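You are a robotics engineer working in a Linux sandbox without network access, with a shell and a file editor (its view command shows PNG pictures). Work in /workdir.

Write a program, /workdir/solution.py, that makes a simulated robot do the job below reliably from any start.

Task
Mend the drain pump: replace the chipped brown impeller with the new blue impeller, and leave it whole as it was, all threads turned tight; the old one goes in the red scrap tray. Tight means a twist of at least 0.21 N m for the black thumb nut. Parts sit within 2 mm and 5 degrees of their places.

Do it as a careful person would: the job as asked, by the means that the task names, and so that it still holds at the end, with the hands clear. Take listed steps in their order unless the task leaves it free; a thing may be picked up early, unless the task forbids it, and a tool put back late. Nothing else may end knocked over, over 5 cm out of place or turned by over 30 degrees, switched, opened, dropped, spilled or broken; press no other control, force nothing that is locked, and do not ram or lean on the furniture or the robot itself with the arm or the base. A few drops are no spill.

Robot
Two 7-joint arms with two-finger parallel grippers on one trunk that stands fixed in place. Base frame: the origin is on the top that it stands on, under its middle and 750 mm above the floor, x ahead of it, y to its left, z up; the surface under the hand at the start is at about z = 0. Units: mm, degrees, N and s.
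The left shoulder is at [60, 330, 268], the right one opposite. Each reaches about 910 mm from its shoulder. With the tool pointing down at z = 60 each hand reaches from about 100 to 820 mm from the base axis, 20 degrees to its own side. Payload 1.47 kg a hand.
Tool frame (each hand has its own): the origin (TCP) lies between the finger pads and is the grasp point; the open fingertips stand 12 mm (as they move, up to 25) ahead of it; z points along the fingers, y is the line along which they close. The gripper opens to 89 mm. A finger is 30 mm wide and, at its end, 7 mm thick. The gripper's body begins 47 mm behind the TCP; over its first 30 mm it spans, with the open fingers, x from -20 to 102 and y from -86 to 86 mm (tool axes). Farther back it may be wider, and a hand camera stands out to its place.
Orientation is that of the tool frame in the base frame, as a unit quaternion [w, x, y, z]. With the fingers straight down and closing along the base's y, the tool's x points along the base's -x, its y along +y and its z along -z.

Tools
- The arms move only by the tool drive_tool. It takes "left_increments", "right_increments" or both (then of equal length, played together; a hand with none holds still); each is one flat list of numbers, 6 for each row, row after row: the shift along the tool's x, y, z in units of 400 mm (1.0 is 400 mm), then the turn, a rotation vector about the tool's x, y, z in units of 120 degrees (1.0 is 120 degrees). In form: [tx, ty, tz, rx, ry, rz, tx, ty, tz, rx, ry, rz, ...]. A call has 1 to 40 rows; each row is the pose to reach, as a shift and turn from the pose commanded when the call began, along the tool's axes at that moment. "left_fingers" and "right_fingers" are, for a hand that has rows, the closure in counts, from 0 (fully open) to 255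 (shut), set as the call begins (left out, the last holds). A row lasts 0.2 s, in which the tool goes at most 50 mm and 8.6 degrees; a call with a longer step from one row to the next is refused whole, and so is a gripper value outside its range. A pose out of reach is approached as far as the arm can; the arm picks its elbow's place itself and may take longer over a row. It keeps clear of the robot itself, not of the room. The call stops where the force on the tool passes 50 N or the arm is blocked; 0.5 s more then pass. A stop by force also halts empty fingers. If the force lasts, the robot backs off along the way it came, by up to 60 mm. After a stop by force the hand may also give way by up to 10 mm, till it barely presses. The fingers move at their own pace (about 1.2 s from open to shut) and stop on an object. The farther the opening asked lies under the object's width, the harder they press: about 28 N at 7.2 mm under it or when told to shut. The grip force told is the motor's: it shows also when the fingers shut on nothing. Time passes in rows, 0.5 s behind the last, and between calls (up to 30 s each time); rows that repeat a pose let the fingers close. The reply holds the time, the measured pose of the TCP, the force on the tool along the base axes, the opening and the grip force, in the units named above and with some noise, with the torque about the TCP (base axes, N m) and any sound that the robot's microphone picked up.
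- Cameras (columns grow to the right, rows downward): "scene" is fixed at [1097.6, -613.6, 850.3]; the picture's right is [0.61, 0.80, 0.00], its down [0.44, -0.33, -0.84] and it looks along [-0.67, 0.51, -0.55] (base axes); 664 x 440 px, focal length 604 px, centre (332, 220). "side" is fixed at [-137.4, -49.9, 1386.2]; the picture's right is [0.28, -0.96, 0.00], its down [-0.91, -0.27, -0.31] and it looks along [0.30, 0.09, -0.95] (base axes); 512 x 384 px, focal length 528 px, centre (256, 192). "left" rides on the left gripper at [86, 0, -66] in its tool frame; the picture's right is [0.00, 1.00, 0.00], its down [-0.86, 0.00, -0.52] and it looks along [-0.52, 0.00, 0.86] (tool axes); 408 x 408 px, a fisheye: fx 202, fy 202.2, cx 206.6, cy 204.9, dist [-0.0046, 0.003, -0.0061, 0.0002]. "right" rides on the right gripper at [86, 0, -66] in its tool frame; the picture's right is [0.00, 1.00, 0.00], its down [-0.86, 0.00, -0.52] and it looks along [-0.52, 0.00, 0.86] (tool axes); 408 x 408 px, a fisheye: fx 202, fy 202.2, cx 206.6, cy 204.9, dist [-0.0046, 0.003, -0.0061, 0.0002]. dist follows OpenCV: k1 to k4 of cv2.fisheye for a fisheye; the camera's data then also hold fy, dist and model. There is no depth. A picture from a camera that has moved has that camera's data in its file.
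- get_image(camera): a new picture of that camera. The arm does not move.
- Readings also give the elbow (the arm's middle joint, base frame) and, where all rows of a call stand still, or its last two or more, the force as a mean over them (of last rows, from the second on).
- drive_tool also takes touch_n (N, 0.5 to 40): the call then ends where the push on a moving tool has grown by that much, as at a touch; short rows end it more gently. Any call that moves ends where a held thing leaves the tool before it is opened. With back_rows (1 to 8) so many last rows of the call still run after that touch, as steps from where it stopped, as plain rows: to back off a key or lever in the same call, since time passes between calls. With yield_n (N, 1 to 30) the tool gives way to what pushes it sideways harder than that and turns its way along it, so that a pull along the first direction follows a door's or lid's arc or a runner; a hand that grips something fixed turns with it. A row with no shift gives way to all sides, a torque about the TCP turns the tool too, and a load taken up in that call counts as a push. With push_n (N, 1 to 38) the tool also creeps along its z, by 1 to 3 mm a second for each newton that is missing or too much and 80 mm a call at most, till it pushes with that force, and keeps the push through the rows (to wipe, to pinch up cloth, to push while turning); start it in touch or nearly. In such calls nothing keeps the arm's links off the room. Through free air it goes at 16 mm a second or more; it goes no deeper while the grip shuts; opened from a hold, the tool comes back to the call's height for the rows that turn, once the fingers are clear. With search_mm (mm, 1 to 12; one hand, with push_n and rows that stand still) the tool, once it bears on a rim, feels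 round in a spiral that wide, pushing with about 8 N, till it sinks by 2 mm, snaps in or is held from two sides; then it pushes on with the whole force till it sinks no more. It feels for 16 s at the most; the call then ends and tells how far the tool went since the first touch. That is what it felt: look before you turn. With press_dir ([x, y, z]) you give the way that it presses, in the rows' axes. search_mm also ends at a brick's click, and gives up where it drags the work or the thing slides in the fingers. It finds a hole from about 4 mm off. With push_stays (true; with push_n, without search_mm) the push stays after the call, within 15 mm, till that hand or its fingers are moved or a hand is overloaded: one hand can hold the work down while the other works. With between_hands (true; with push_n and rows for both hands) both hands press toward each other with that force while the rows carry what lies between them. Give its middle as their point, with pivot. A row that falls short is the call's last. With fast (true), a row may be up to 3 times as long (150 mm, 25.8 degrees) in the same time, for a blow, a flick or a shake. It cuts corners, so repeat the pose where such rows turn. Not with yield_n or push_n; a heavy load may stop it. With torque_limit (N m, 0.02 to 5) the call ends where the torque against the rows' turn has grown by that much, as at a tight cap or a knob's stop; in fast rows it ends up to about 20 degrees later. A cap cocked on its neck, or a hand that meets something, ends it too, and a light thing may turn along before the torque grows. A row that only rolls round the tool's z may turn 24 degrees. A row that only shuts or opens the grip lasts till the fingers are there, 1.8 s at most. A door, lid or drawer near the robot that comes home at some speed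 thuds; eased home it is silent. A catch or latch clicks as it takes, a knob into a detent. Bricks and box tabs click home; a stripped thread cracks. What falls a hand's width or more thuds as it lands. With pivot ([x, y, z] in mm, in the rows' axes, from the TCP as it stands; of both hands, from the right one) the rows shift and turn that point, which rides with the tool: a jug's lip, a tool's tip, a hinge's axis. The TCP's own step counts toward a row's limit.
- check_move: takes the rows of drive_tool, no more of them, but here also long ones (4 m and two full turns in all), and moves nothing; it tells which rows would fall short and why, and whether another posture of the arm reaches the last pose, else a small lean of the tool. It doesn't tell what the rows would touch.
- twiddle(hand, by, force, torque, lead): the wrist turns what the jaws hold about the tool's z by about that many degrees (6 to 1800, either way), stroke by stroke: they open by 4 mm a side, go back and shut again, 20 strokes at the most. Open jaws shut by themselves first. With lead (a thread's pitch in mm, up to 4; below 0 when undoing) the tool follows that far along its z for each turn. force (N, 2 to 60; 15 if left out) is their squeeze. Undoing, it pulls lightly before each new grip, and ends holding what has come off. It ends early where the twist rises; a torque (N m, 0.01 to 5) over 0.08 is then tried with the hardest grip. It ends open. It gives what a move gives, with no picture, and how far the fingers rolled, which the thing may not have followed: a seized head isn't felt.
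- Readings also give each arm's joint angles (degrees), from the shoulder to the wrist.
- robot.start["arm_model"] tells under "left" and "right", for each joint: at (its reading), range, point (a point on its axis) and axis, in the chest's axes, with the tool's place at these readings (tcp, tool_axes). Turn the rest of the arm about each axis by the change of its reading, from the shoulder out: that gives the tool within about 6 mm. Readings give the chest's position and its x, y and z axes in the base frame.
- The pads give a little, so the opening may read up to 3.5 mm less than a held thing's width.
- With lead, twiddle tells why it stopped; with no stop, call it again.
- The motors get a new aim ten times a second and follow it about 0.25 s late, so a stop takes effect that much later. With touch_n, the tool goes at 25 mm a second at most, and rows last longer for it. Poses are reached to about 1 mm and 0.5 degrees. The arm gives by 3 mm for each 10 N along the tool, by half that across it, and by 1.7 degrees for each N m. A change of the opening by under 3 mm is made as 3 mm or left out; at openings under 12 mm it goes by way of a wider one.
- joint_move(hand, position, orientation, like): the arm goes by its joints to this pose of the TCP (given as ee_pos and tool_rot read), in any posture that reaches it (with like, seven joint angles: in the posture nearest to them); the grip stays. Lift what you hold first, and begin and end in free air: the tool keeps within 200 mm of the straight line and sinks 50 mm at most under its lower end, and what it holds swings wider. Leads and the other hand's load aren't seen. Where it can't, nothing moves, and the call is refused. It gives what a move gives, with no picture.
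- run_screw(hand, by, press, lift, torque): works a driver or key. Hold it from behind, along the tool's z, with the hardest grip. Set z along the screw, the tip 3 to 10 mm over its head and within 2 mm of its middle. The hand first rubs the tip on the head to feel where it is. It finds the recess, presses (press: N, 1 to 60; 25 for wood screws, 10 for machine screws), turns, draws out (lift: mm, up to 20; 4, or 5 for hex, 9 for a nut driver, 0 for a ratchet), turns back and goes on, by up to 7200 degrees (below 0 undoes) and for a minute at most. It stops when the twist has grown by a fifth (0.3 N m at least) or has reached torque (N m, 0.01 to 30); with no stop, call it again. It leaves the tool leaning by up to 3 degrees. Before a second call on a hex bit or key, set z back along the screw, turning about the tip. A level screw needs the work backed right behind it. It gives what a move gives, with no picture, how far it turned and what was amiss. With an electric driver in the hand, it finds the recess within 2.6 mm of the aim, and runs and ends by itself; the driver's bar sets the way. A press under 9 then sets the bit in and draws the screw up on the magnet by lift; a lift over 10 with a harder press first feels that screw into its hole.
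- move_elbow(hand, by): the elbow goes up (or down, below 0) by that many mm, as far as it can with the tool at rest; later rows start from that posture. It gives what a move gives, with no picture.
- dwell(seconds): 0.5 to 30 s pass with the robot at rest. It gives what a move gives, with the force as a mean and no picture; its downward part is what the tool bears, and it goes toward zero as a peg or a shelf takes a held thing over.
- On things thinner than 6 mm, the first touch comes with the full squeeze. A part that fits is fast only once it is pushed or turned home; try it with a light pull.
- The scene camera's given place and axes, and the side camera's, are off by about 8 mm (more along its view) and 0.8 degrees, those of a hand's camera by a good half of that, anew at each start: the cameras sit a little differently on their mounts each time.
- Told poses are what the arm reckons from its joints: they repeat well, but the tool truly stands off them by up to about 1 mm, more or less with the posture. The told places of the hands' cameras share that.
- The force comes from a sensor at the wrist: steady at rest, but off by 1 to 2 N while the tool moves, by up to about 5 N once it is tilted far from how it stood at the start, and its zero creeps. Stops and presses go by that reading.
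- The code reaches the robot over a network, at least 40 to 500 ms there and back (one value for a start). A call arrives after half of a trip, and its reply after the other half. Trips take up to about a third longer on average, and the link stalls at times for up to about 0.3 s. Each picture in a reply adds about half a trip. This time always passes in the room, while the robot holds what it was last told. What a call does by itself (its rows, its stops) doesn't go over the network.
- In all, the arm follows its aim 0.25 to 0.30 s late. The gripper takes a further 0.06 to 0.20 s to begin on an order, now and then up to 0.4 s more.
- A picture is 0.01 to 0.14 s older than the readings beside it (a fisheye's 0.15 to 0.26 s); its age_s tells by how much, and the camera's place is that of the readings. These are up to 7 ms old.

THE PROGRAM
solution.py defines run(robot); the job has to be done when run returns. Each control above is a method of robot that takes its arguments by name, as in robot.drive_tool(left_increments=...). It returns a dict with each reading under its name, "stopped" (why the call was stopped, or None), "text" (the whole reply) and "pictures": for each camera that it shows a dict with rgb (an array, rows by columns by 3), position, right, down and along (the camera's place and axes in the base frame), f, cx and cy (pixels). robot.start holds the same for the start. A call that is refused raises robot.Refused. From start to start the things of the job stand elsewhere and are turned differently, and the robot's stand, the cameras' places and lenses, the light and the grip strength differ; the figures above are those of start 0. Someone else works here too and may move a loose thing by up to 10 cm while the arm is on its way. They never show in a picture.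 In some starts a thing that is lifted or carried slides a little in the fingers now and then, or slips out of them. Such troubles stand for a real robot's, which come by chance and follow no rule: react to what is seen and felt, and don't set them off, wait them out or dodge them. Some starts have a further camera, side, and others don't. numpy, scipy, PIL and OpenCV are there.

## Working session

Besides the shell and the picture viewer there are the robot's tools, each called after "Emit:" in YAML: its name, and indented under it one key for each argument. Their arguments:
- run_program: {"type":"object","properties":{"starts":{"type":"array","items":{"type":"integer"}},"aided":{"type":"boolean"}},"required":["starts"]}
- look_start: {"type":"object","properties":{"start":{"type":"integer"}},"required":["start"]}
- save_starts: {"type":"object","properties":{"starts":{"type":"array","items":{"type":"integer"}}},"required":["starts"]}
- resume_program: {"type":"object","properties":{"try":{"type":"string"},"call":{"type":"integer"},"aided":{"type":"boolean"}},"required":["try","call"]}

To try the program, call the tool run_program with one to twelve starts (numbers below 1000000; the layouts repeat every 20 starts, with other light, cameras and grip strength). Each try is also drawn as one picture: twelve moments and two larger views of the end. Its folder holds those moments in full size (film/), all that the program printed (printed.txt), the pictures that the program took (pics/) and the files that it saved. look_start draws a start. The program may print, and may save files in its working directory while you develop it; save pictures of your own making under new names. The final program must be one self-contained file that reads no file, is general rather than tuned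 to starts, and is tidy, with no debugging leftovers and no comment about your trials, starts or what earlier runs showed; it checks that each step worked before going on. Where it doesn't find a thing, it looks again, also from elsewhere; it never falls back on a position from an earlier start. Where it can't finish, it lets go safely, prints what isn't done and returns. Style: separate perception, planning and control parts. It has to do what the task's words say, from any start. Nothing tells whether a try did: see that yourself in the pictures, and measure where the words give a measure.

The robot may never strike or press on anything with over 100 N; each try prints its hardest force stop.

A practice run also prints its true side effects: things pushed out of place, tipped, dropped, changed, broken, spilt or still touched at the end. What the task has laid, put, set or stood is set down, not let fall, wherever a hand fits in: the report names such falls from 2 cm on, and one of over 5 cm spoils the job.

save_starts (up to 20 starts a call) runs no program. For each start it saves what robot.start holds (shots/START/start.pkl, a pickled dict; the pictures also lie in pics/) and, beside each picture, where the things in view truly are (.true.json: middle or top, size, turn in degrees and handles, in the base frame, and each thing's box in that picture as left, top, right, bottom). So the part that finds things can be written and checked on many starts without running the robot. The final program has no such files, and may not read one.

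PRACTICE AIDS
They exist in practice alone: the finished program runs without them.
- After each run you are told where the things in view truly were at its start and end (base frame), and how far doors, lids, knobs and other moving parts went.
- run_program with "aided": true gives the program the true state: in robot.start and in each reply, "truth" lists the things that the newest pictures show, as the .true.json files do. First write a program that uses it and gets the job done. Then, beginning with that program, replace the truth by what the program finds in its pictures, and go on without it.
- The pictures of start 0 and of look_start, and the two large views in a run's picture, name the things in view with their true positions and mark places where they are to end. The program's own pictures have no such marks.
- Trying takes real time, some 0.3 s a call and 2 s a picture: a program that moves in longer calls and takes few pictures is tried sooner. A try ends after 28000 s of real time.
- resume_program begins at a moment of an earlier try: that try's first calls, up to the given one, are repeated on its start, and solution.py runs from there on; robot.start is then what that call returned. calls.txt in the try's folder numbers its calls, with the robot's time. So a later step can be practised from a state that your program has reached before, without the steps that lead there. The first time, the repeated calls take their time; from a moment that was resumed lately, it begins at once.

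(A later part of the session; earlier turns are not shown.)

```bash
cd /workdir; wc -l src/*.py; cat src/a_geometry.py src/b_models.py
```

```text
  100 src/a_geometry.py
  274 src/b_models.py
  279 src/c_fit.py
  289 src/d_find.py
  942 total
"""Mend the drain pump: exchange its impeller and close it up again.

The left hand does the work and its camera does the seeing; the right hand holds
the pump down while the old impeller is pulled. Units: mm, degrees, N, s. Poses
are 4 x 4 matrices in the base frame unless their name says otherwise.
"""
import copy
from dataclasses import dataclass
from functools import cache, cached_property

import cv2
import numpy as np
from scipy import ndimage
from scipy.spatial.transform import Rotation

# =============================================================================
# Geometry
# =============================================================================

X, Y, Z = np.eye(3)


def shift(x=0.0, y=0.0, z=0.0):
    pose = np.eye(4)
    pose[:3, 3] = x, y, z
    return pose


def turn(x=0.0, y=0.0, z=0.0):
    """A rotation, given as a rotation vector in degrees."""
    pose = np.eye(4)
    pose[:3, :3] = cv2.Rodrigues(np.radians([x, y, z]))[0]
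    return pose


def standing(x, y, z, yaw=0.0):
    return shift(x, y, z) @ turn(z=yaw)


def pointing_down(x, y, z, yaw):
    """A tool pose with the fingers down; its camera lies toward yaw + 180."""
    return standing(x, y, z, yaw) @ turn(y=180)


def inverse(pose):
    result = np.eye(4)
    result[:3, :3] = pose[:3, :3].T
    result[:3, 3] = -pose[:3, :3].T @ pose[:3, 3]
    return result


def apply(pose, points):
    return np.asarray(points, float) @ pose[:3, :3].T + pose[:3, 3]


def rotation_vector(pose):
    return Rotation.from_matrix(pose[:3, :3]).as_rotvec(degrees=True)


def unit(vectors):
    return vectors / np.maximum(np.linalg.norm(vectors, axis=-1, keepdims=True), 1e-9)


def wrap(angle, period=360.0):
    return (angle + period / 2) % period - period / 2


def azimuth(vector):
    return np.degrees(np.arctan2(vector[1], vector[0]))


def yaw_of(pose):
    """Heading of an upright part, or of a tool that points down."""
    return azimuth(pose[:3, 1]) - 90


def tilt_of(pose):
    """How far a pose's z axis leans from straight up."""
    return np.degrees(np.arccos(np.clip(pose[2, 2], -1, 1)))


def apart(a, b):
    """Horizontal distance between two poses."""
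    return np.linalg.norm(a[:2, 3] - b[:2, 3])


def span(low, high, step):
    """Evenly spread values from low to high, at most a step apart."""
    return np.linspace(low, high, int(np.ceil((high - low) / step - 1e-6)) + 1)


def lattice(xs, ys, zs):
    return np.stack(np.meshgrid(xs, ys, zs, indexing="ij"), axis=-1).reshape(-1, 3).astype(float)


def disc_lattice(radius, step, zs=(0,)):
    points = lattice(span(-radius, radius, step), span(-radius, radius, step), zs)
    return points[np.hypot(points[:, 0], points[:, 1]) <= radius + step / 2]


# =============================================================================
# Perception: models of the things
# =============================================================================

EDGE_SPACING = 2.0


def _line(start, end, face, other_face, spacing):
    """Edge samples, as rows of: point, tangent and the normals of the two faces."""
    length = np.linalg.norm(end - start)
    count = max(2, int(length / spacing))
    edges = np.empty((count, 4, 3))
    edges[:, 0] = start + (np.arange(count)[:, None] + 0.5) / count * (end - start)
    edges[:, 1:] = (end - start) / length, face, other_face
    return edges


def _circle(radius, z, face, side, spacing):
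    count = max(14, int(2 * np.pi * radius / spacing))
    angle = np.arange(count) * 2 * np.pi / count
    radial = np.c_[np.cos(angle), np.sin(angle), np.zeros(count)]
    edges = np.empty((count, 4, 3))
    edges[:, 0] = radius * radial + z * Z
    edges[:, 1] = np.cross(Z, radial)
    edges[:, 2] = face
    edges[:, 3] = radial if side else face
    return edges


def _slab(origin, rays, low, high):
    """Where rays enter and leave the space between two parallel planes."""
    rays = np.where(np.abs(rays) < 1e-9, 1e-9, rays)
    a, b = (low - origin) / rays, (high - origin) / rays
    return np.minimum(a, b), np.maximum(a, b)


class Box:
    def __init__(self, xs, ys, zs, edges=True, spacing=EDGE_SPACING):
        self.bounds = np.sort(np.array([xs, ys, zs], float), axis=1)
        lines = [np.empty((0, 4, 3))]
        for along in range(3 if edges else 0):
            u, v = (along + 1) % 3, (along + 2) % 3
            for i in (0, 1):
                for j in (0, 1):
                    ends = np.empty((2, 3))
                    ends[:, along] = self.bounds[along]
                    ends[:, u], ends[:, v] = self.bounds[u, i], self.bounds[v, j]
                    lines.append(_line(*ends, np.eye(3)[u] * (2 * i - 1),
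                                       np.eye(3)[v] * (2 * j - 1), spacing))
        self.fixed_edges = np.concatenate(lines)

    def edges(self, eye):
        return self.fixed_edges

    def crossing(self, origin, rays):
        near, far = _slab(origin, rays, self.bounds[:, 0], self.bounds[:, 1])
        return near.max(axis=1), far.min(axis=1)

    def skin(self, step):
        points = lattice(*[span(*ends, step) for ends in self.bounds])
        return points[np.isclose(points[..., None], self.bounds).any(axis=(1, 2))]


class Cylinder:
    """A cylinder along z; hole is the radius of a bore that shows in its ends.

    Bevelled rims get short normals, so that they show only as part of the outline.
    """

    def __init__(self, radius, zs, hole=0.0, edges=True, bevelled=False, spacing=EDGE_SPACING):
        self.radius, self.zs, self.spacing, self.has_edges = radius, zs, spacing, edges
        rims = [np.empty((0, 4, 3))]
        for z, face in zip(zs, (-Z, Z)):
            if edges:
                rims.append(_circle(radius, z, face, True, spacing))
                rims[-1][:, 2:] *= 0.1 if bevelled else 1
            if hole:
                rims.append(_circle(hole, z, face, False, spacing))
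        self.fixed_edges = np.concatenate(rims)

    def edges(self, eye):
        distance = np.hypot(eye[0], eye[1])
        lines = [self.fixed_edges]
        if self.has_edges and distance > 1.5 * self.radius:
            for sign in (-1, 1):
                angle = np.arctan2(eye[1], eye[0]) + sign * np.arccos(self.radius / distance)
                rim = self.radius * np.array([np.cos(angle), np.sin(angle), 0])
                facing = unit(eye - rim)
                lines.append(_line(rim + self.zs[0] * Z, rim + self.zs[1] * Z,
                                   facing, -facing, 1.5 * self.spacing))
        return np.concatenate(lines)

    def crossing(self, origin, rays):
        near, far = _slab(origin[2], rays[:, 2], *self.zs)
        a = np.maximum((rays[:, :2] ** 2).sum(axis=1), 1e-12)
        b = rays[:, :2] @ origin[:2]
        disc = b * b - a * (origin[:2] @ origin[:2] - self.radius ** 2)
        root = np.sqrt(np.maximum(disc, 0))
        return (np.where(disc > 0, np.maximum(near, (-b - root) / a), np.inf),
                np.minimum(far, (-b + root) / a))

    def skin(self, step):
        rings = [(self.radius, z) for z in span(*self.zs, step)]
        rings += [(radius, z) for radius in span(0, self.radius, step)[:-1] for z in self.zs]
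        return np.concatenate([_circle(radius, z, Z, False, step)[:, 0] for radius, z in rings])


class Mark:
    """Lines drawn on a flat face: they show, but hide nothing."""

    def __init__(self, edges):
        self.fixed_edges = edges

    @classmethod
    def circle(cls, radius, z, face=Z, spacing=EDGE_SPACING):
        return cls(_circle(radius, z, face, False, spacing))

    @classmethod
    def square(cls, half, z, face):
        corners = [np.array([half * i, half * j, z])
                   for i, j in ((1, 1), (-1, 1), (-1, -1), (1, -1))]
        return cls(np.concatenate([_line(corners[i - 1], corners[i], face, face, 1.2)
                                   for i in range(4)]))

    def edges(self, eye):
        return self.fixed_edges

    def crossing(self, origin, rays):
        return np.full(len(rays), np.inf), np.zeros(len(rays))

    def skin(self, step):
        return np.empty((0, 3))


class Shape:
    """A set of solids, each with its pose in the shape's frame."""

    def __init__(self, *solids):
        self.solids = [s if isinstance(s, tuple) else (s, np.eye(4)) for s in solids]

    def plus(self, other, pose):
        return Shape(*self.solids, *[(solid, pose @ at) for solid, at in other.solids])

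    @cache
    def skin(self, step=2.5):
        """Points all over the solids' faces."""
        return np.concatenate([apply(at, solid.skin(step)) for solid, at in self.solids])

    def hides(self, eye, points, slack=0.8):
        """Which points lie behind a solid, or inside one, as seen from the eye."""
        distance = np.linalg.norm(points - eye, axis=1)
        rays = (points - eye) / distance[:, None]
        hidden = np.zeros(len(points), bool)
        for solid, at in self.solids:
            near, far = solid.crossing(apply(inverse(at), eye), rays @ at[:3, :3])
            hidden |= (near < distance - slack) & (far > near + 0.3) & (far > 0)
        return hidden

    def visible_edges(self, eye):
        """Points and tangents of the edges that show clearly from the eye."""
        parts = []
        for solid, at in self.solids:
            edges = solid.edges(apply(inverse(at), eye)) @ at[:3, :3].T
            edges[:, 0] += at[:3, 3]
            parts.append(edges)
        edges = np.concatenate(parts)
        facing = np.einsum("nij,nj->ni", edges[:, 2:], unit(eye - edges[:, 0]))
        outline = (facing.max(axis=1) > 0) & (facing.min(axis=1) <= 0)
        crease = facing.min(axis=1) > 0.3
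        edges = edges[outline | crease]
        edges = edges[~self.hides(eye, edges[:, 0])]
        return edges[:, 0], edges[:, 1]


DECK_Z, SHAFT_Z, SLEEVE_Z, STUD_Z = 72.0, 88.0, 106.0, 118.0
STUD_XS = (52.0, -58.0)
COIL_MIDDLE = np.array([0.0, 40.0, 50.0])
PLATE_Z, BOARD_Z, TRAY_FLOOR_Z = 8.0, 8.0, 4.0

PUMP = Shape(
    Box((-84.7, 84.7), (-59.7, 59.7), (0, PLATE_Z), spacing=5),
    Box((-38, 38), (-27, 58), (14, 46), edges=False),
    Box((-39, 39), (19, 55), (10, 53), edges=False),
    Box((-69.5, -30), (-11.75, 11.75), (66, 71.9), spacing=3),
    Box((30, 63.6), (-11.75, 11.75), (66, 71.9), spacing=3),
    Cylinder(36.7, (66, DECK_Z)),
    Mark.circle(28.5, DECK_Z + 0.4),
    Mark.circle(31.8, DECK_Z + 0.4),
    Box((-3.2, 3.2), (-3.2, 3.2), (DECK_Z, SHAFT_Z), edges=False),
    *[(Cylinder(2.5, (DECK_Z, STUD_Z)), shift(x)) for x in STUD_XS])

COVER = Shape(
    Cylinder(35.8, (0, 5)),
    Cylinder(31, (5, 23)),
    Cylinder(28, (23, 25.9), edges=False),
    Mark.circle(28, 26),
    Cylinder(13.6, (26, 52.3), hole=10.75),
    (Cylinder(9.9, (28, 56.7)), shift(z=13.5) @ turn(x=90)),
    Box((-58, 52), (-3, 3), (0, 24), edges=False),
    *[(Cylinder(8.9, (0, 34.1), hole=2.85), shift(x)) for x in STUD_XS])

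NUT = Shape(
    Cylinder(7, (0, 7), hole=3, spacing=1.2),
    Cylinder(13.8, (7, 16), bevelled=True, spacing=1.2),
    Mark.circle(13, 6.2, -Z, 1.2),
    Mark.circle(13, 17, Z, 1.2),
    Mark.circle(3, 17, Z, 1.2))

IMPELLER = Shape(
    Cylinder(22.9, (0, 3), spacing=1.5),
    Cylinder(9.3, (3, 19), spacing=1.5),
    Mark.square(4, 19, Z),
    Mark.square(4, 0, -Z),
    *[(Box((9, 22.6), (-1.5, 1.5), (3, 19)), turn(z=yaw)) for yaw in (0, 90, 180, 270)])

TRAY = Shape(*[Box(xs, ys, (0, 30), spacing=5) for xs, ys in (
    ((-65, 65), (52, 55)), ((-65, 65), (-55, -52)),
    ((62, 65), (-55, 55)), ((-65, -62), (-55, 55)))])

BOARD = Shape(Box((-85, 85), (-95, 95), (0, BOARD_Z), spacing=5))


def fingertip_reach(opening):
    """How far the fingertips stand ahead of the TCP."""
    return np.sqrt(55 ** 2 - (opening / 2 - 8.9) ** 2) - 30


@cache
def fingers_shape(opening):
    """The fingers and their links in the tool frame, a little oversize."""
    tip, pad = fingertip_reach(opening), opening / 2
    return Shape(*[Box(xs, side * np.array(ys), zs, edges=False) for side in (-1, 1)
                   for xs, ys, zs in (((-16, 16), (pad - 1.2, pad + 9), (tip - 60, tip + 1.5)),
                                      ((-17, 17), (pad, pad + 17), (tip - 60, tip - 14)),
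                                      ((-22, 22), (pad, pad + 50), (tip - 80, tip - 33)))])


@cache
def hand_skin(opening):
    """Points all over a hand and its wrist, in the tool frame."""
    tip, pad = fingertip_reach(opening), opening / 2
    fingers = Shape(*[Box(xs, side * np.array(ys), zs, edges=False) for side in (-1, 1)
                      for xs, ys, zs in (((-15, 15), (pad, pad + 7), (tip - 16, tip)),
                                         ((-16, 16), (pad, pad + 15), (tip - 36, tip - 16)),
                                         ((-20, 20), (pad, pad + 25), (tip - 48, tip - 36)),
                                         ((-20, 20), (pad, pad + 41), (-47, tip - 48)))])
    body = Shape(Box((-20, 102), (-45, 45), (-110, -47), edges=False),
                 Box((-20, 20), (-86, 86), (-77, -47), edges=False),
                 Cylinder(60, (-260, -77), edges=False))
    return np.concatenate([fingers.skin(6), body.skin(9)])


@dataclass(frozen=True)
class Kind:
    """What a loose part looks like and how it is taken."""

    name: str
    shape: Shape
    colour: str
    bulk: float       # radius of the patch of colour that it shows
    middle: float     # height of its bulk over its underside
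    period: float     # turn about its axis after which it looks the same; 0 if round
    grip_z: float     # height on its axis at which the jaws take it
    grip_depth: float  # how far that point lies ahead of the TCP
    grip_step: float  # turn about its axis from one way to take it to the next
    width: float      # the opening that holds it


THUMB_NUT = Kind("thumb nut", NUT, "black", 13, 11, 0, 12, 16, 15, 27)
PUMP_COVER = Kind("cover", COVER, "grey", 32, 18, 360, 44, 18, 15, 28.8)
NEW_IMPELLER = Kind("blue impeller", IMPELLER, "blue", 21, 8, 90, 11, 16, 90, 45.6)
OLD_IMPELLER = Kind("brown impeller", IMPELLER, "brown", 21, 8, 90, 11, 16, 90, 45.6)
```

```bash
cd /workdir; cat src/c_fit.py
```

```text
# =============================================================================
# Perception: pictures, and fitting models to their edges
# =============================================================================

PICTURE_RADIUS = 216
GRIPPER_BODY_ROW = 308
EDGE_CONTRAST = 2.5
MOUNT_SIGMA = np.array([5.0, 5.0, 6.0, 0.7, 0.7, 0.7])

# Pictures are balanced so that the table top has TABLE_RGB. A colour is then a
# hue, its tolerance, a range of saturation and a range of brightness.
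TABLE_RGB = np.float32([0.33, 0.26, 0.45])
COLOURS = {
    "table": (262, 24, (0.24, 0.65), (0.10, 1.00)),
    "wood": (30, 9, (0.25, 0.52), (0.20, 1.50)),
    "red": (3, 9, (0.42, 1.00), (0.12, 1.50)),
    "orange": (23, 7, (0.58, 1.00), (0.22, 2.00)),
    "blue": (218, 13, (0.35, 1.00), (0.07, 1.20)),
    "brown": (29, 10, (0.48, 0.90), (0.07, 0.58)),
    "grey": (0, 180, (0.00, 0.20), (0.04, 0.68)),
    "black": (0, 180, (0.00, 0.20), (0.02, 0.37)),
}


def colour_mask(hsv, colour):
    hue, tolerance, saturation, brightness = COLOURS[colour]
    return ((np.abs(wrap(hsv[..., 0] - hue)) <= tolerance)
            & (hsv[..., 1] >= saturation[0]) & (hsv[..., 1] <= saturation[1])
            & (hsv[..., 2] >= brightness[0]) & (hsv[..., 2] <= brightness[1]))


class View:
    """One picture of the hand camera.

    `mount` corrects the told camera by a shift and a turn in its own axes; all
    views share the one array.
    """

    def __init__(self, picture, tool, opening, mount):
        self.tool, self.mount = tool, mount
        self.told = shift(*picture["position"])
        self.told[:3, :3] = Rotation.from_matrix(np.column_stack(
            [picture["right"], picture["down"], picture["along"]])).as_matrix()
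        self.focal = np.array([picture["f"], picture.get("fy", picture["f"])])
        self.centre = np.array([picture["cx"], picture["cy"]])
        self.distortion = np.r_[np.asarray(picture["dist"], float)[::-1], 1]
        self.smooth = cv2.GaussianBlur(np.array(picture["rgb"], np.float32), (0, 0), 0.6)
        self.blockers = Shape().plus(fingers_shape(round(opening)), tool)

    def from_tool(self):
        """This view with the tool's frame in place of the base frame."""
        view = copy.copy(self)
        view.tool, view.told = np.eye(4), inverse(self.tool) @ self.told
        view.blockers = Shape().plus(self.blockers, inverse(self.tool))
        return view

    def behind(self, shape, pose):
        """This view, knowing that a further shape stands in it."""
        view = copy.copy(self)
        view.blockers = self.blockers.plus(shape, pose)
        return view

    def camera(self, mount=None):
        mount = self.mount if mount is None else mount
        return self.told @ shift(*mount[:3]) @ turn(*mount[3:])

    @property
    def eye(self):
        return self.camera()[:3, 3]

    def project(self, points, mount=None):
        local = apply(inverse(self.camera(mount)), points)
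        radius = np.maximum(np.hypot(local[..., 0], local[..., 1]), 1e-9)
        angle = np.arctan2(radius, local[..., 2])
        bent = angle * np.polyval(self.distortion, np.minimum(angle, 1.5) ** 2)
        return self.centre + local[..., :2] * (bent / radius)[..., None] * self.focal

    def at_height(self, pixels, z):
        """The points at height z that pixels show."""
        offset = (np.asarray(pixels) - self.centre) / self.focal
        angle = bent = np.maximum(np.linalg.norm(offset, axis=-1, keepdims=True), 1e-9)
        for _ in range(4):
            angle = bent / np.polyval(self.distortion, angle ** 2)
        rays = np.concatenate([np.sin(angle) * offset / bent, np.cos(angle)], axis=-1)
        rays = rays @ self.camera()[:3, :3].T
        return self.eye + rays * ((z - self.eye[2]) / np.minimum(rays[..., 2], -0.05))[..., None]

    def shows(self, points):
        """Which points lie in the picture and not behind the hand or another blocker."""
        pixels = self.project(points)
        shown = ((np.linalg.norm(pixels - self.centre, axis=1) < PICTURE_RADIUS)
                 & (pixels > 4).all(axis=1) & (pixels[:, 0] < self.smooth.shape[1] - 5)
                 & (pixels[:, 1] < GRIPPER_BODY_ROW))
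        shown[shown] = ~self.blockers.hides(self.eye, points[shown])
        return shown

    def sample(self, image, points):
        """An image's values where it shows the points; NaN where it doesn't."""
        shown = self.shows(points)
        columns, rows = np.rint(self.project(points[shown])).astype(int).T
        values = np.full(len(points), np.nan)
        values[shown] = image[rows, columns]
        return values

    @cached_property
    def hsv(self):
        table = colour_mask(cv2.cvtColor(self.smooth / 255, cv2.COLOR_RGB2HSV), "table")
        gain = TABLE_RGB / np.median(self.smooth[table], axis=0) if table.sum() > 500 else 1 / 255
        return cv2.cvtColor(self.smooth * np.float32(gain), cv2.COLOR_RGB2HSV)

    def mask(self, colour):
        return colour_mask(self.hsv, colour)

    def patch_sizes(self, colour):
        """For each pixel, the angle out to the rim of its patch of that colour."""
        mask = ndimage.binary_closing(self.mask(colour), iterations=2)
        holes, count = ndimage.label(~mask)
        mask |= (np.bincount(holes.ravel()) < 250)[holes]
        mask[GRIPPER_BODY_ROW:] = False
        return cv2.distanceTransform(mask.astype(np.uint8), cv2.DIST_L2, 5) / self.focal[0]

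    def model_edges(self, shape, pose):
        """A shape's visible edge points, with their pixels and their normals there."""
        points, tangents = shape.visible_edges(apply(inverse(pose), self.eye))
        placed = apply(pose, points)
        pixels = self.project(placed)
        along = self.project(apply(pose, points + 0.2 * tangents)) - pixels
        distance = np.linalg.norm(placed - self.eye, axis=1)
        end_on = np.linalg.norm(along, axis=1) < 0.2 * 0.3 * self.focal[0] / distance
        keep = self.shows(placed) & ~end_on
        return points[keep], pixels[keep], unit(along[keep, ::-1] * [1, -1])

    def nearest_edges(self, pixels, normals, reach):
        """Offsets along the normals to the picture's edges, and how clear these are."""
        steps = np.arange(-reach - 1, reach + 1.01, 0.5)
        grid = pixels[:, None] + steps[None, :, None] * normals[:, None]
        sideways = normals[:, None, ::-1] * [1, -1]
        profile = sum(cv2.remap(self.smooth, (grid + side * sideways).astype(np.float32), None,
                                cv2.INTER_LINEAR) for side in (-0.8, 0, 0.8)) / 3
        slope = np.linalg.norm(profile[:, 2:] - profile[:, :-2], axis=2)
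        before, here, after = slope[:, :-2], slope[:, 1:-1], slope[:, 2:]
        steps = steps[2:-2]
        merit = np.sqrt(here) * np.exp(-(steps / reach) ** 2) * ((here >= before) & (here > after))
        best = np.arange(len(pixels)), merit.argmax(axis=1)
        bend = np.minimum(before[best] - 2 * here[best] + after[best], -1e-6)
        offset = steps[best[1]] + np.clip(0.25 * (before[best] - after[best]) / bend, -0.25, 0.25)
        clarity = here[best] ** 2 / (here[best] ** 2 + (2 * EDGE_CONTRAST) ** 2)
        return offset, clarity * (merit[best] > 0)

    @cached_property
    def edge_maps(self):
        """Edge strength for each of 8 directions, spread by a pixel or two."""
        dx, dy = (cv2.Sobel(self.smooth, cv2.CV_32F, *order, scale=1 / 8)
                  for order in ((1, 0), (0, 1)))
        total = (dx ** 2 + dy ** 2).sum(axis=2) + 1e-6
        maps = []
        for angle in np.arange(8, dtype=np.float32) * np.pi / 8:
            energy = ((dx * np.cos(angle) + dy * np.sin(angle)) ** 2).sum(axis=2)
            strength = energy / (energy + (3 * EDGE_CONTRAST) ** 2) * (energy / total) ** 3
            maps.append(cv2.GaussianBlur(cv2.dilate(strength, np.ones((2, 2))), (0, 0), 1.0))
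        return np.stack(maps)


def slide(views, shape, pose, offsets):
    """Try a shape at each of many small offsets (base axes): best score and pose."""
    scores, count = np.zeros(len(offsets)), 10
    for view in views:
        points, pixels, normals = view.model_edges(shape, pose)
        keep = slice(None, None, max(1, len(points) // 150))
        placed, pixels, normals = apply(pose, points[keep]), pixels[keep], normals[keep]
        flow = np.stack([view.project(placed + axis) - pixels for axis in (X, Y, Z)])
        moved = pixels + np.tensordot(offsets, flow, axes=1)
        moved = np.clip(np.rint(moved), 0, view.edge_maps.shape[1] - 1).astype(int)
        direction = np.rint(np.arctan2(normals[:, 1], normals[:, 0]) * 8 / np.pi).astype(int) % 8
        scores += view.edge_maps[direction, moved[..., 1], moved[..., 0]].sum(axis=1)
        count += len(pixels)
    return scores.max() / count, shift(*offsets[scores.argmax()]) @ pose


def best_slides(views, shape, poses, offsets, count):
    tried = sorted((slide(views, shape, pose, offsets) for pose in poses), key=lambda t: -t[0])
    return [pose for _, pose in tried[:count]]


def nudged(pose, change):
    """A pose shifted and turned about its own origin, along the base axes."""
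    result = turn(*change[3:6]) @ pose
    result[:3, 3] = pose[:3, 3] + change[:3]
    return result


def solve(residuals, start, sigma, rounds):
    """Robust Gauss-Newton with a prior around zero; a sigma of 0 holds a value."""
    value, free = start.copy(), np.flatnonzero(sigma)
    for _ in range(rounds):
        errors, weights, scale = residuals(value)
        jacobian = np.stack([(residuals(value + step)[0] - errors) / 0.02
                             for step in 0.02 * np.eye(len(value))[free]], axis=1)
        weights = weights / (1 + (errors / scale) ** 2) ** 2
        normal = jacobian.T @ (jacobian * weights[:, None]) + np.diag(sigma[free] ** -2.0)
        slope = jacobian.T @ (weights * errors) + value[free] / sigma[free] ** 2
        value[free] -= np.linalg.solve(normal, slope)
    return value


def fit(views, shape, pose, sigma, reaches=(4, 3, 2, 2), with_mount=False):
    """Refine a pose on the edges in the views, and if asked the camera's mount too.

    sigma tells how far each of x, y, z and the turns about them may be off.
    """
    mount = views[0].mount
    value = np.r_[np.zeros(6), mount]
    sigma = np.r_[sigma, MOUNT_SIGMA * with_mount]
    for reach in reaches:
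        matches, clarities = [], []
        for view in views:
            points, pixels, normals = view.model_edges(shape, nudged(pose, value))
            if len(points):
                offset, clarity = view.nearest_edges(pixels, normals, reach)
                matches.append((view, points, pixels + offset[:, None] * normals, normals))
                clarities.append(clarity)
        if not matches:
            break

        def residuals(trial):
            placed = nudged(pose, trial)
            errors = [((view.project(apply(placed, points), trial[6:]) - found) * normals).sum(1)
                      for view, points, found, normals in matches]
            return np.concatenate(errors), np.concatenate(clarities), 0.6 * reach

        value = solve(residuals, value, sigma, rounds=2)
        mount[:] = value[6:]
    return nudged(pose, value)


def agreement(views, shape, pose):
    """The share of a shape's visible edges that the pictures bear out."""
    support, count = 0.0, 10.0
    for view in views:
        points, pixels, normals = view.model_edges(shape, pose)
        if len(points):
            offset, clarity = view.nearest_edges(pixels, normals, 2.5)
            support += (clarity * np.exp(-(offset / 1.2) ** 2)).sum()
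            count += len(points)
    return support / count


def edge_count(views, shape, pose):
    return sum(len(view.model_edges(shape, pose)[0]) for view in views)


def colour_share(views, kind, pose):
    """The share of a part's outline that is filled with its colour."""
    points = apply(pose, kind.shape.skin(6))
    points += 0.15 * (apply(pose, kind.middle * Z) - points)
    values = np.concatenate([view.sample(view.mask(kind.colour), points) for view in views])
    return np.nansum(values) / (np.isfinite(values).sum() + 5)


def calibrate(views, shape, pose):
    """Find the camera's mount from several views of one standing thing; gives its pose."""
    corners = lattice((-60, 60), (-40, 40), (0, 120))
    pixels = []
    for view in views:
        guesses = [pose @ turn(z=yaw) for yaw in (-4, -2, 0, 2, 4)]
        seen = best_slides([view], shape, guesses, disc_lattice(18, 1.5), 1)[0]
        pixels.append(view.project(apply(fit([view], shape, seen, (5, 5, 6, 1, 1, 3)), corners)))

    def residuals(trial):
        placed = apply(nudged(pose, trial), corners)
        errors = np.ravel([view.project(placed, trial[6:]) for view in views]) - np.ravel(pixels)
        return errors, np.ones(len(errors)), 20

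    mount = views[0].mount
    value = solve(residuals, np.r_[np.zeros(6), mount], np.r_[20, 20, 0, 0, 0, 10, MOUNT_SIGMA], 3)
    mount[:] = value[6:]
    return fit(views, shape, nudged(pose, value), (5, 5, 0, 0, 0, 3), (3, 3, 2, 2, 2), True)
```

```bash
cd /workdir; cat src/d_find.py
```

```text
# =============================================================================
# Perception: finding the things, and what is known about the scene
# =============================================================================

FAINT_MATCH, GOOD_MATCH, SURE_MATCH = 0.35, 0.45, 0.6
CELL = 3.0
GRID_XS, GRID_YS = np.arange(-150, 750, CELL), np.arange(-660, 660, CELL)
GRID = lattice(GRID_XS, GRID_YS, (0,))
ROBOT_POSTS = ((60, 330), (60, -330), (0, 0))


def cells(points):
    """Indices of the grid cells under points."""
    return tuple(np.clip(np.rint((points[..., axis] - line[0]) / CELL), 0, len(line) - 1).astype(int)
                 for axis, line in enumerate((GRID_XS, GRID_YS)))


def within(pose, half_x, half_y, points):
    local = apply(inverse(pose), points)
    return (np.abs(local[..., 0]) < half_x) & (np.abs(local[..., 1]) < half_y)


@dataclass(eq=False)
class Part:
    kind: Kind
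    seat: np.ndarray            # its place in the pump's frame
    mounted: bool = True
    lift: float = 0.0           # how high it stands over that place while it is mounted
    pose: np.ndarray = None     # where it was last seen lying loose

    @property
    def place(self):
        return shift(z=self.lift) @ self.seat

    @property
    def middle(self):
        return apply(self.pose, self.kind.middle * Z)


class Scene:
    def __init__(self):
        self.pump = self.board = self.tray = None
        self.nuts = [Part(THUMB_NUT, shift(x, 0, SLEEVE_Z)) for x in STUD_XS]
        self.cover = Part(PUMP_COVER, shift(z=DECK_Z))
        self.old = Part(OLD_IMPELLER, shift(z=DECK_Z))
        self.new = Part(NEW_IMPELLER, shift(z=DECK_Z), mounted=False)
        self.parts = [*self.nuts, self.cover, self.old, self.new]
        self.open_table = np.zeros((len(GRID_XS), len(GRID_YS)), bool)

    def pump_shape(self, without=None):
        shape = PUMP
        for part in self.parts:
            shut_in = self.cover.mounted and part.kind.shape is IMPELLER
            if part.mounted and part is not without and not shut_in:
                shape = shape.plus(part.kind.shape, part.place)
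        return shape

    def things(self, without=None):
        """Shapes and poses of all that is known to stand on the table."""
        things = [(PUMP, self.pump), (BOARD, self.board), (TRAY, self.tray)]
        for part in self.parts:
            if part is not without and self.pump is not None:
                things.append((part.kind.shape, self.pump @ part.place if part.mounted else part.pose))
        return [(shape, pose) for shape, pose in things if pose is not None]

    def ground(self, points):
        """Height of the flat surface on which something would lie at these points."""
        heights = np.zeros(len(points))
        for pose, half_x, half_y, z in ((self.board, 83, 93, BOARD_Z), (self.pump, 83, 58, PLATE_Z),
                                        (self.tray, 62, 52, TRAY_FLOOR_Z)):
            if pose is not None:
                heights[within(pose, half_x, half_y, points)] = z
        return heights

    def known_heights(self, without=None):
        heights = self.ground(GRID).reshape(self.open_table.shape)
        for shape, pose in self.things(without):
            points = apply(pose, shape.skin())
            np.maximum.at(heights, cells(points), points[:, 2])
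        return ndimage.grey_closing(heights, 2)

    def note_open_table(self, views):
        """Mark where the table is bare, or bears nothing but things of the job."""
        for view in views:
            self.open_table |= (view.sample(view.mask("table"), GRID) == 1).reshape(
                self.open_table.shape)
        self.open_table |= ndimage.binary_dilation(self.known_heights() > 0, iterations=4)

    def heights(self, without=None):
        """A map of heights to keep above. What isn't known is taken to rise steeply."""
        unknown = ndimage.binary_opening(~self.open_table, iterations=3)
        heights = np.minimum(2.0 * CELL * ndimage.distance_transform_edt(unknown), 270)
        for post in ROBOT_POSTS:
            heights[(np.linalg.norm(GRID[:, :2] - post, axis=1) < 65).reshape(heights.shape)] = 270
        return np.maximum(heights, self.known_heights(without))


def patch_centres(view, colour):
    """Pixels in the middle of patches of a colour, and the angles out to their rims."""
    sizes = view.patch_sizes(colour)
    rows, columns = np.nonzero((sizes == ndimage.maximum_filter(sizes, 7)) & (sizes > 0.008))
    return np.c_[columns, rows], sizes[rows, columns]


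def spread(points, gap, count):
    """The first points that lie a gap apart."""
    chosen = []
    for point in points:
        if len(chosen) < count and all(np.linalg.norm(point - other) > gap for other in chosen):
            chosen.append(point)
    return chosen


def best_of(scored, least=GOOD_MATCH):
    """The pose with the best score, if that is good enough."""
    score, pose = max(scored, key=lambda pair: pair[0], default=(0, None))
    return pose if score >= least else None


def find_pump(views, shape):
    """Look for the pump around each orange patch, which may be one of its coils."""
    scored = []
    for view in views:
        pixels, sizes = patch_centres(view, "orange")
        spots = view.at_height(pixels[np.argsort(-sizes)], COIL_MIDDLE[2])
        for spot in spread(spots[np.linalg.norm(spots - view.eye, axis=1) < 600], 45, 4):
            guesses = [standing(*spot, yaw) @ shift(*-COIL_MIDDLE) for yaw in range(0, 360, 8)]
            for guess in best_slides([view], shape, guesses, disc_lattice(32, 2.5), 3):
                pose = fit([view], shape, guess, (5, 5, 6, 0, 0, 4))
                scored.append((agreement([view], shape, pose), shift(z=-pose[2, 3]) @ pose))
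    return best_of(scored)


def follow_pump(view, shape, pose):
    """The pump's pose in a view, if it still stands about where it did."""
    guesses = [pose @ turn(z=yaw) for yaw in (0, -2, 2, -4, 4)]
    guesses = [pose] + best_slides([view], shape, guesses, disc_lattice(12, 1), 1)
    poses = [fit([view], shape, guess, (3, 3, 0, 0, 0, 2), (3, 2, 2)) for guess in guesses]
    return best_of((agreement([view], shape, pose), pose) for pose in poses)


def find_rectangle(views, shape, colour):
    """Find the board or the tray as a patch of its colour and about its size."""
    size = np.ptp(shape.skin(), axis=0)
    scored = []
    for view in views:
        mask = ndimage.binary_opening(view.mask(colour)).astype(np.uint8)
        for contour in cv2.findContours(mask, cv2.RETR_EXTERNAL, cv2.CHAIN_APPROX_NONE)[0]:
            outline = view.at_height(contour[:, 0], 0.7 * size[2])[:, :2].astype(np.float32)
            middle, sides, yaw = cv2.minAreaRect(outline)
            if np.abs(np.sort(sides) / np.sort(size[:2]) - 1).max() > 0.3:
                continue
            guesses = [standing(*middle, 0, yaw + quarter + change)
                       for quarter in (0, 90) for change in (-6, -3, 0, 3, 6)]
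            for guess in best_slides([view], shape, guesses, disc_lattice(16, 2), 3):
                pose = fit([view], shape, guess, (5, 5, 0, 0, 0, 3))
                scored.append((agreement([view], shape, pose), pose))
    return best_of(scored)


def colour_spots(views, kind):
    """Points at which the views agree on a patch of a part's colour and size, best first."""
    heights = np.arange(10.0, 140, 4)
    maps = [view.patch_sizes(kind.colour) for view in views]
    spots, merits = [np.empty((0, 3))], [np.empty(0)]
    for view in views:
        pixels, sizes = patch_centres(view, kind.colour)
        points = view.at_height(pixels[:, None], heights[None]).reshape(-1, 3)
        radii = np.array([other.sample(sizes, points) * np.linalg.norm(points - other.eye, axis=1)
                          for other, sizes in zip(views, maps)])
        misfit = np.abs(np.log(np.maximum(radii, 1) / kind.bulk))
        shown = np.isfinite(radii)
        merit = np.where(shown, 1 - misfit, 0).sum(axis=0) / np.sqrt(shown.sum(axis=0) + 0.1)
        merit = merit - 0.003 * np.abs(points[:, 2] - kind.middle - 4)
        best = merit.reshape(-1, len(heights)).argmax(axis=1) + np.arange(len(pixels)) * len(heights)
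        spots.append(points[best])
        merits.append(merit[best])
    spots, merits = np.concatenate(spots), np.concatenate(merits)
    order = np.argsort(-merits)
    return spots[order[merits[order] > 0.25]]


def attitudes(kind, tilts, step):
    return [turn(z=heading) @ turn(y=tilt) @ turn(z=spin) for tilt in tilts
            for heading in span(0, 360, step / max(np.sin(np.radians(tilt)), 1e-3))[:-1]
            for spin in np.arange(0, kind.period or 1, step)]


def match(views, scene, kind, pose):
    """How well a loose part at a pose explains the views, from 0 to about 0.8."""
    points = apply(pose, kind.shape.skin())
    gap = (points[:, 2] - scene.ground(points)).min()
    if gap > 0 and within(scene.pump, 75, 65, pose[:3, 3]):
        gap = min(gap, 2)
    return (agreement(views, kind.shape, pose) * min(1, colour_share(views, kind, pose) / 0.7)
            / (1 + (gap / 5) ** 4))


def refit(views, scene, kind, pose):
    """Refine a loose part's pose; one that is nearly upright on the ground stands on it."""
    middle = shift(z=kind.middle)
    shape = Shape().plus(kind.shape, inverse(middle))
    pose = fit(views, shape, pose @ middle, (4, 4, 2, 10, 10, 10), (5, 4, 3, 2, 2)) @ inverse(middle)
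    ground = scene.ground(apply(pose, kind.shape.skin(6))).max()
    if tilt_of(pose) < 7 and abs(pose[2, 3] - ground) < 4:
        pose = standing(*pose[:2, 3], ground, yaw_of(pose))
        pose = fit(views, kind.shape, pose, (3, 3, 0, 0, 0, 5), (3, 2, 2))
    return pose


def poses_at(views, scene, kind, spot, tilts, step, count):
    """The likeliest poses of a part whose bulk lies near a spot, for these tilts of its axis."""
    guesses = []
    for attitude in attitudes(kind, tilts, step):
        pose = shift(*spot) @ attitude @ shift(z=-kind.middle)
        points = apply(pose, kind.shape.skin(6))
        gap = (points[:, 2] - scene.ground(points)).min()
        guesses.append(shift(z=-gap * (gap < 30)) @ pose)
    offsets = disc_lattice(6 + 0.4 * kind.bulk, 2, (-6, -3, 0, 3, 6) if spot[2] > 50 else (0,))
    return [refit(views, scene, kind, guess)
            for guess in best_slides(views, kind.shape, guesses, offsets, count)]


def sight_part(views, scene, part, near, radius):
    """Spots within a radius of a point at which a loose part may lie, best first."""
    spots = colour_spots(views, part.kind)
    spots = spots[np.linalg.norm(spots[:, :2] - near[:2], axis=1) < radius]
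    for other in scene.parts:
        if other is not part and other.pose is not None:
            spots = spots[np.linalg.norm(spots - other.middle, axis=1) > other.kind.bulk + 4]
    return spread(spots, part.kind.bulk, 5)


def find_part(views, scene, part, near, radius):
    """A loose part's pose in close views, however it lies.

    Of the poses that match, the one that explains the most edges wins.
    """
    kind = part.kind
    spots = sight_part(views, scene, part, near, radius)
    best_weight, best_score, best_pose = 0, 0, None
    for searches in ([((0,), 5, 3), ((180,), 10, 2)],
                     [((tilt,), 20, 3) for tilt in span(20, 160, 23.5)]):
        for spot in spots:
            for search in searches:
                for pose in poses_at(views, scene, kind, spot, *search):
                    score = match(views, scene, kind, pose)
                    weight = (score - 0.35) * np.sqrt(edge_count(views, kind.shape, pose))
                    if score >= GOOD_MATCH and weight > best_weight:
                        best_weight, best_score, best_pose = weight, score, pose
            if best_score >= SURE_MATCH and (tilt_of(best_pose) < 30 or len(searches) > 2):
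                return best_pose
    return best_pose


def follow_part(views, scene, part):
    """A loose part's refined pose, if in the last view it still lies as in the others."""
    kind = part.kind
    guess = slide(views[-1:], kind.shape, part.pose, disc_lattice(3, 1))[1]
    pose = refit(views, scene, kind, guess)
    return best_of([(min(match([view], scene, kind, pose) for view in views), pose)])


def find_on_pegs(view, scene, part):
    """How high a part stands over its seat on the pump; None if it isn't there."""
    kind, seat = part.kind, scene.pump @ part.seat
    view = view.behind(scene.pump_shape(without=part), scene.pump)
    guess = slide([view], kind.shape, seat, lattice((0,), (0,), span(0, 16, 1)))[1]
    pose = fit([view], kind.shape, guess, (0, 0, 3, 0, 0, 2), (3, 2, 2))
    score = agreement([view], kind.shape, pose) * min(1, colour_share([view], kind, pose) / 0.5)
    return pose[2, 3] - seat[2, 3] if score >= FAINT_MATCH else None


def find_in_hand(view, kind, grip, may_have_slid):
    """A held part's pose in the tool frame, refined from `grip`.

    One picture can't tell the distance well. So a part that has just been taken is
    held to its known depth along the fingers, and one that may have slid down them
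    is held to its place across them.
    """
    views = [view.from_tool()]
    xs, zs, sigma = (span(-3, 3, 1), (0,), (2, 1, 0, 2, 2, 3))
    if may_have_slid:
        xs, zs, sigma = ((0,), span(-2, 8, 1), (0, 1, 3, 2, 2, 3))
    guess = slide(views, kind.shape, grip, lattice(xs, (-1, 0, 1), zs))[1]
    poses = [fit(views, kind.shape, start, sigma, (5, 4, 3, 2, 2)) for start in (grip, guess)]
    return best_of(((agreement(views, kind.shape, pose), pose) for pose in poses), FAINT_MATCH)
```

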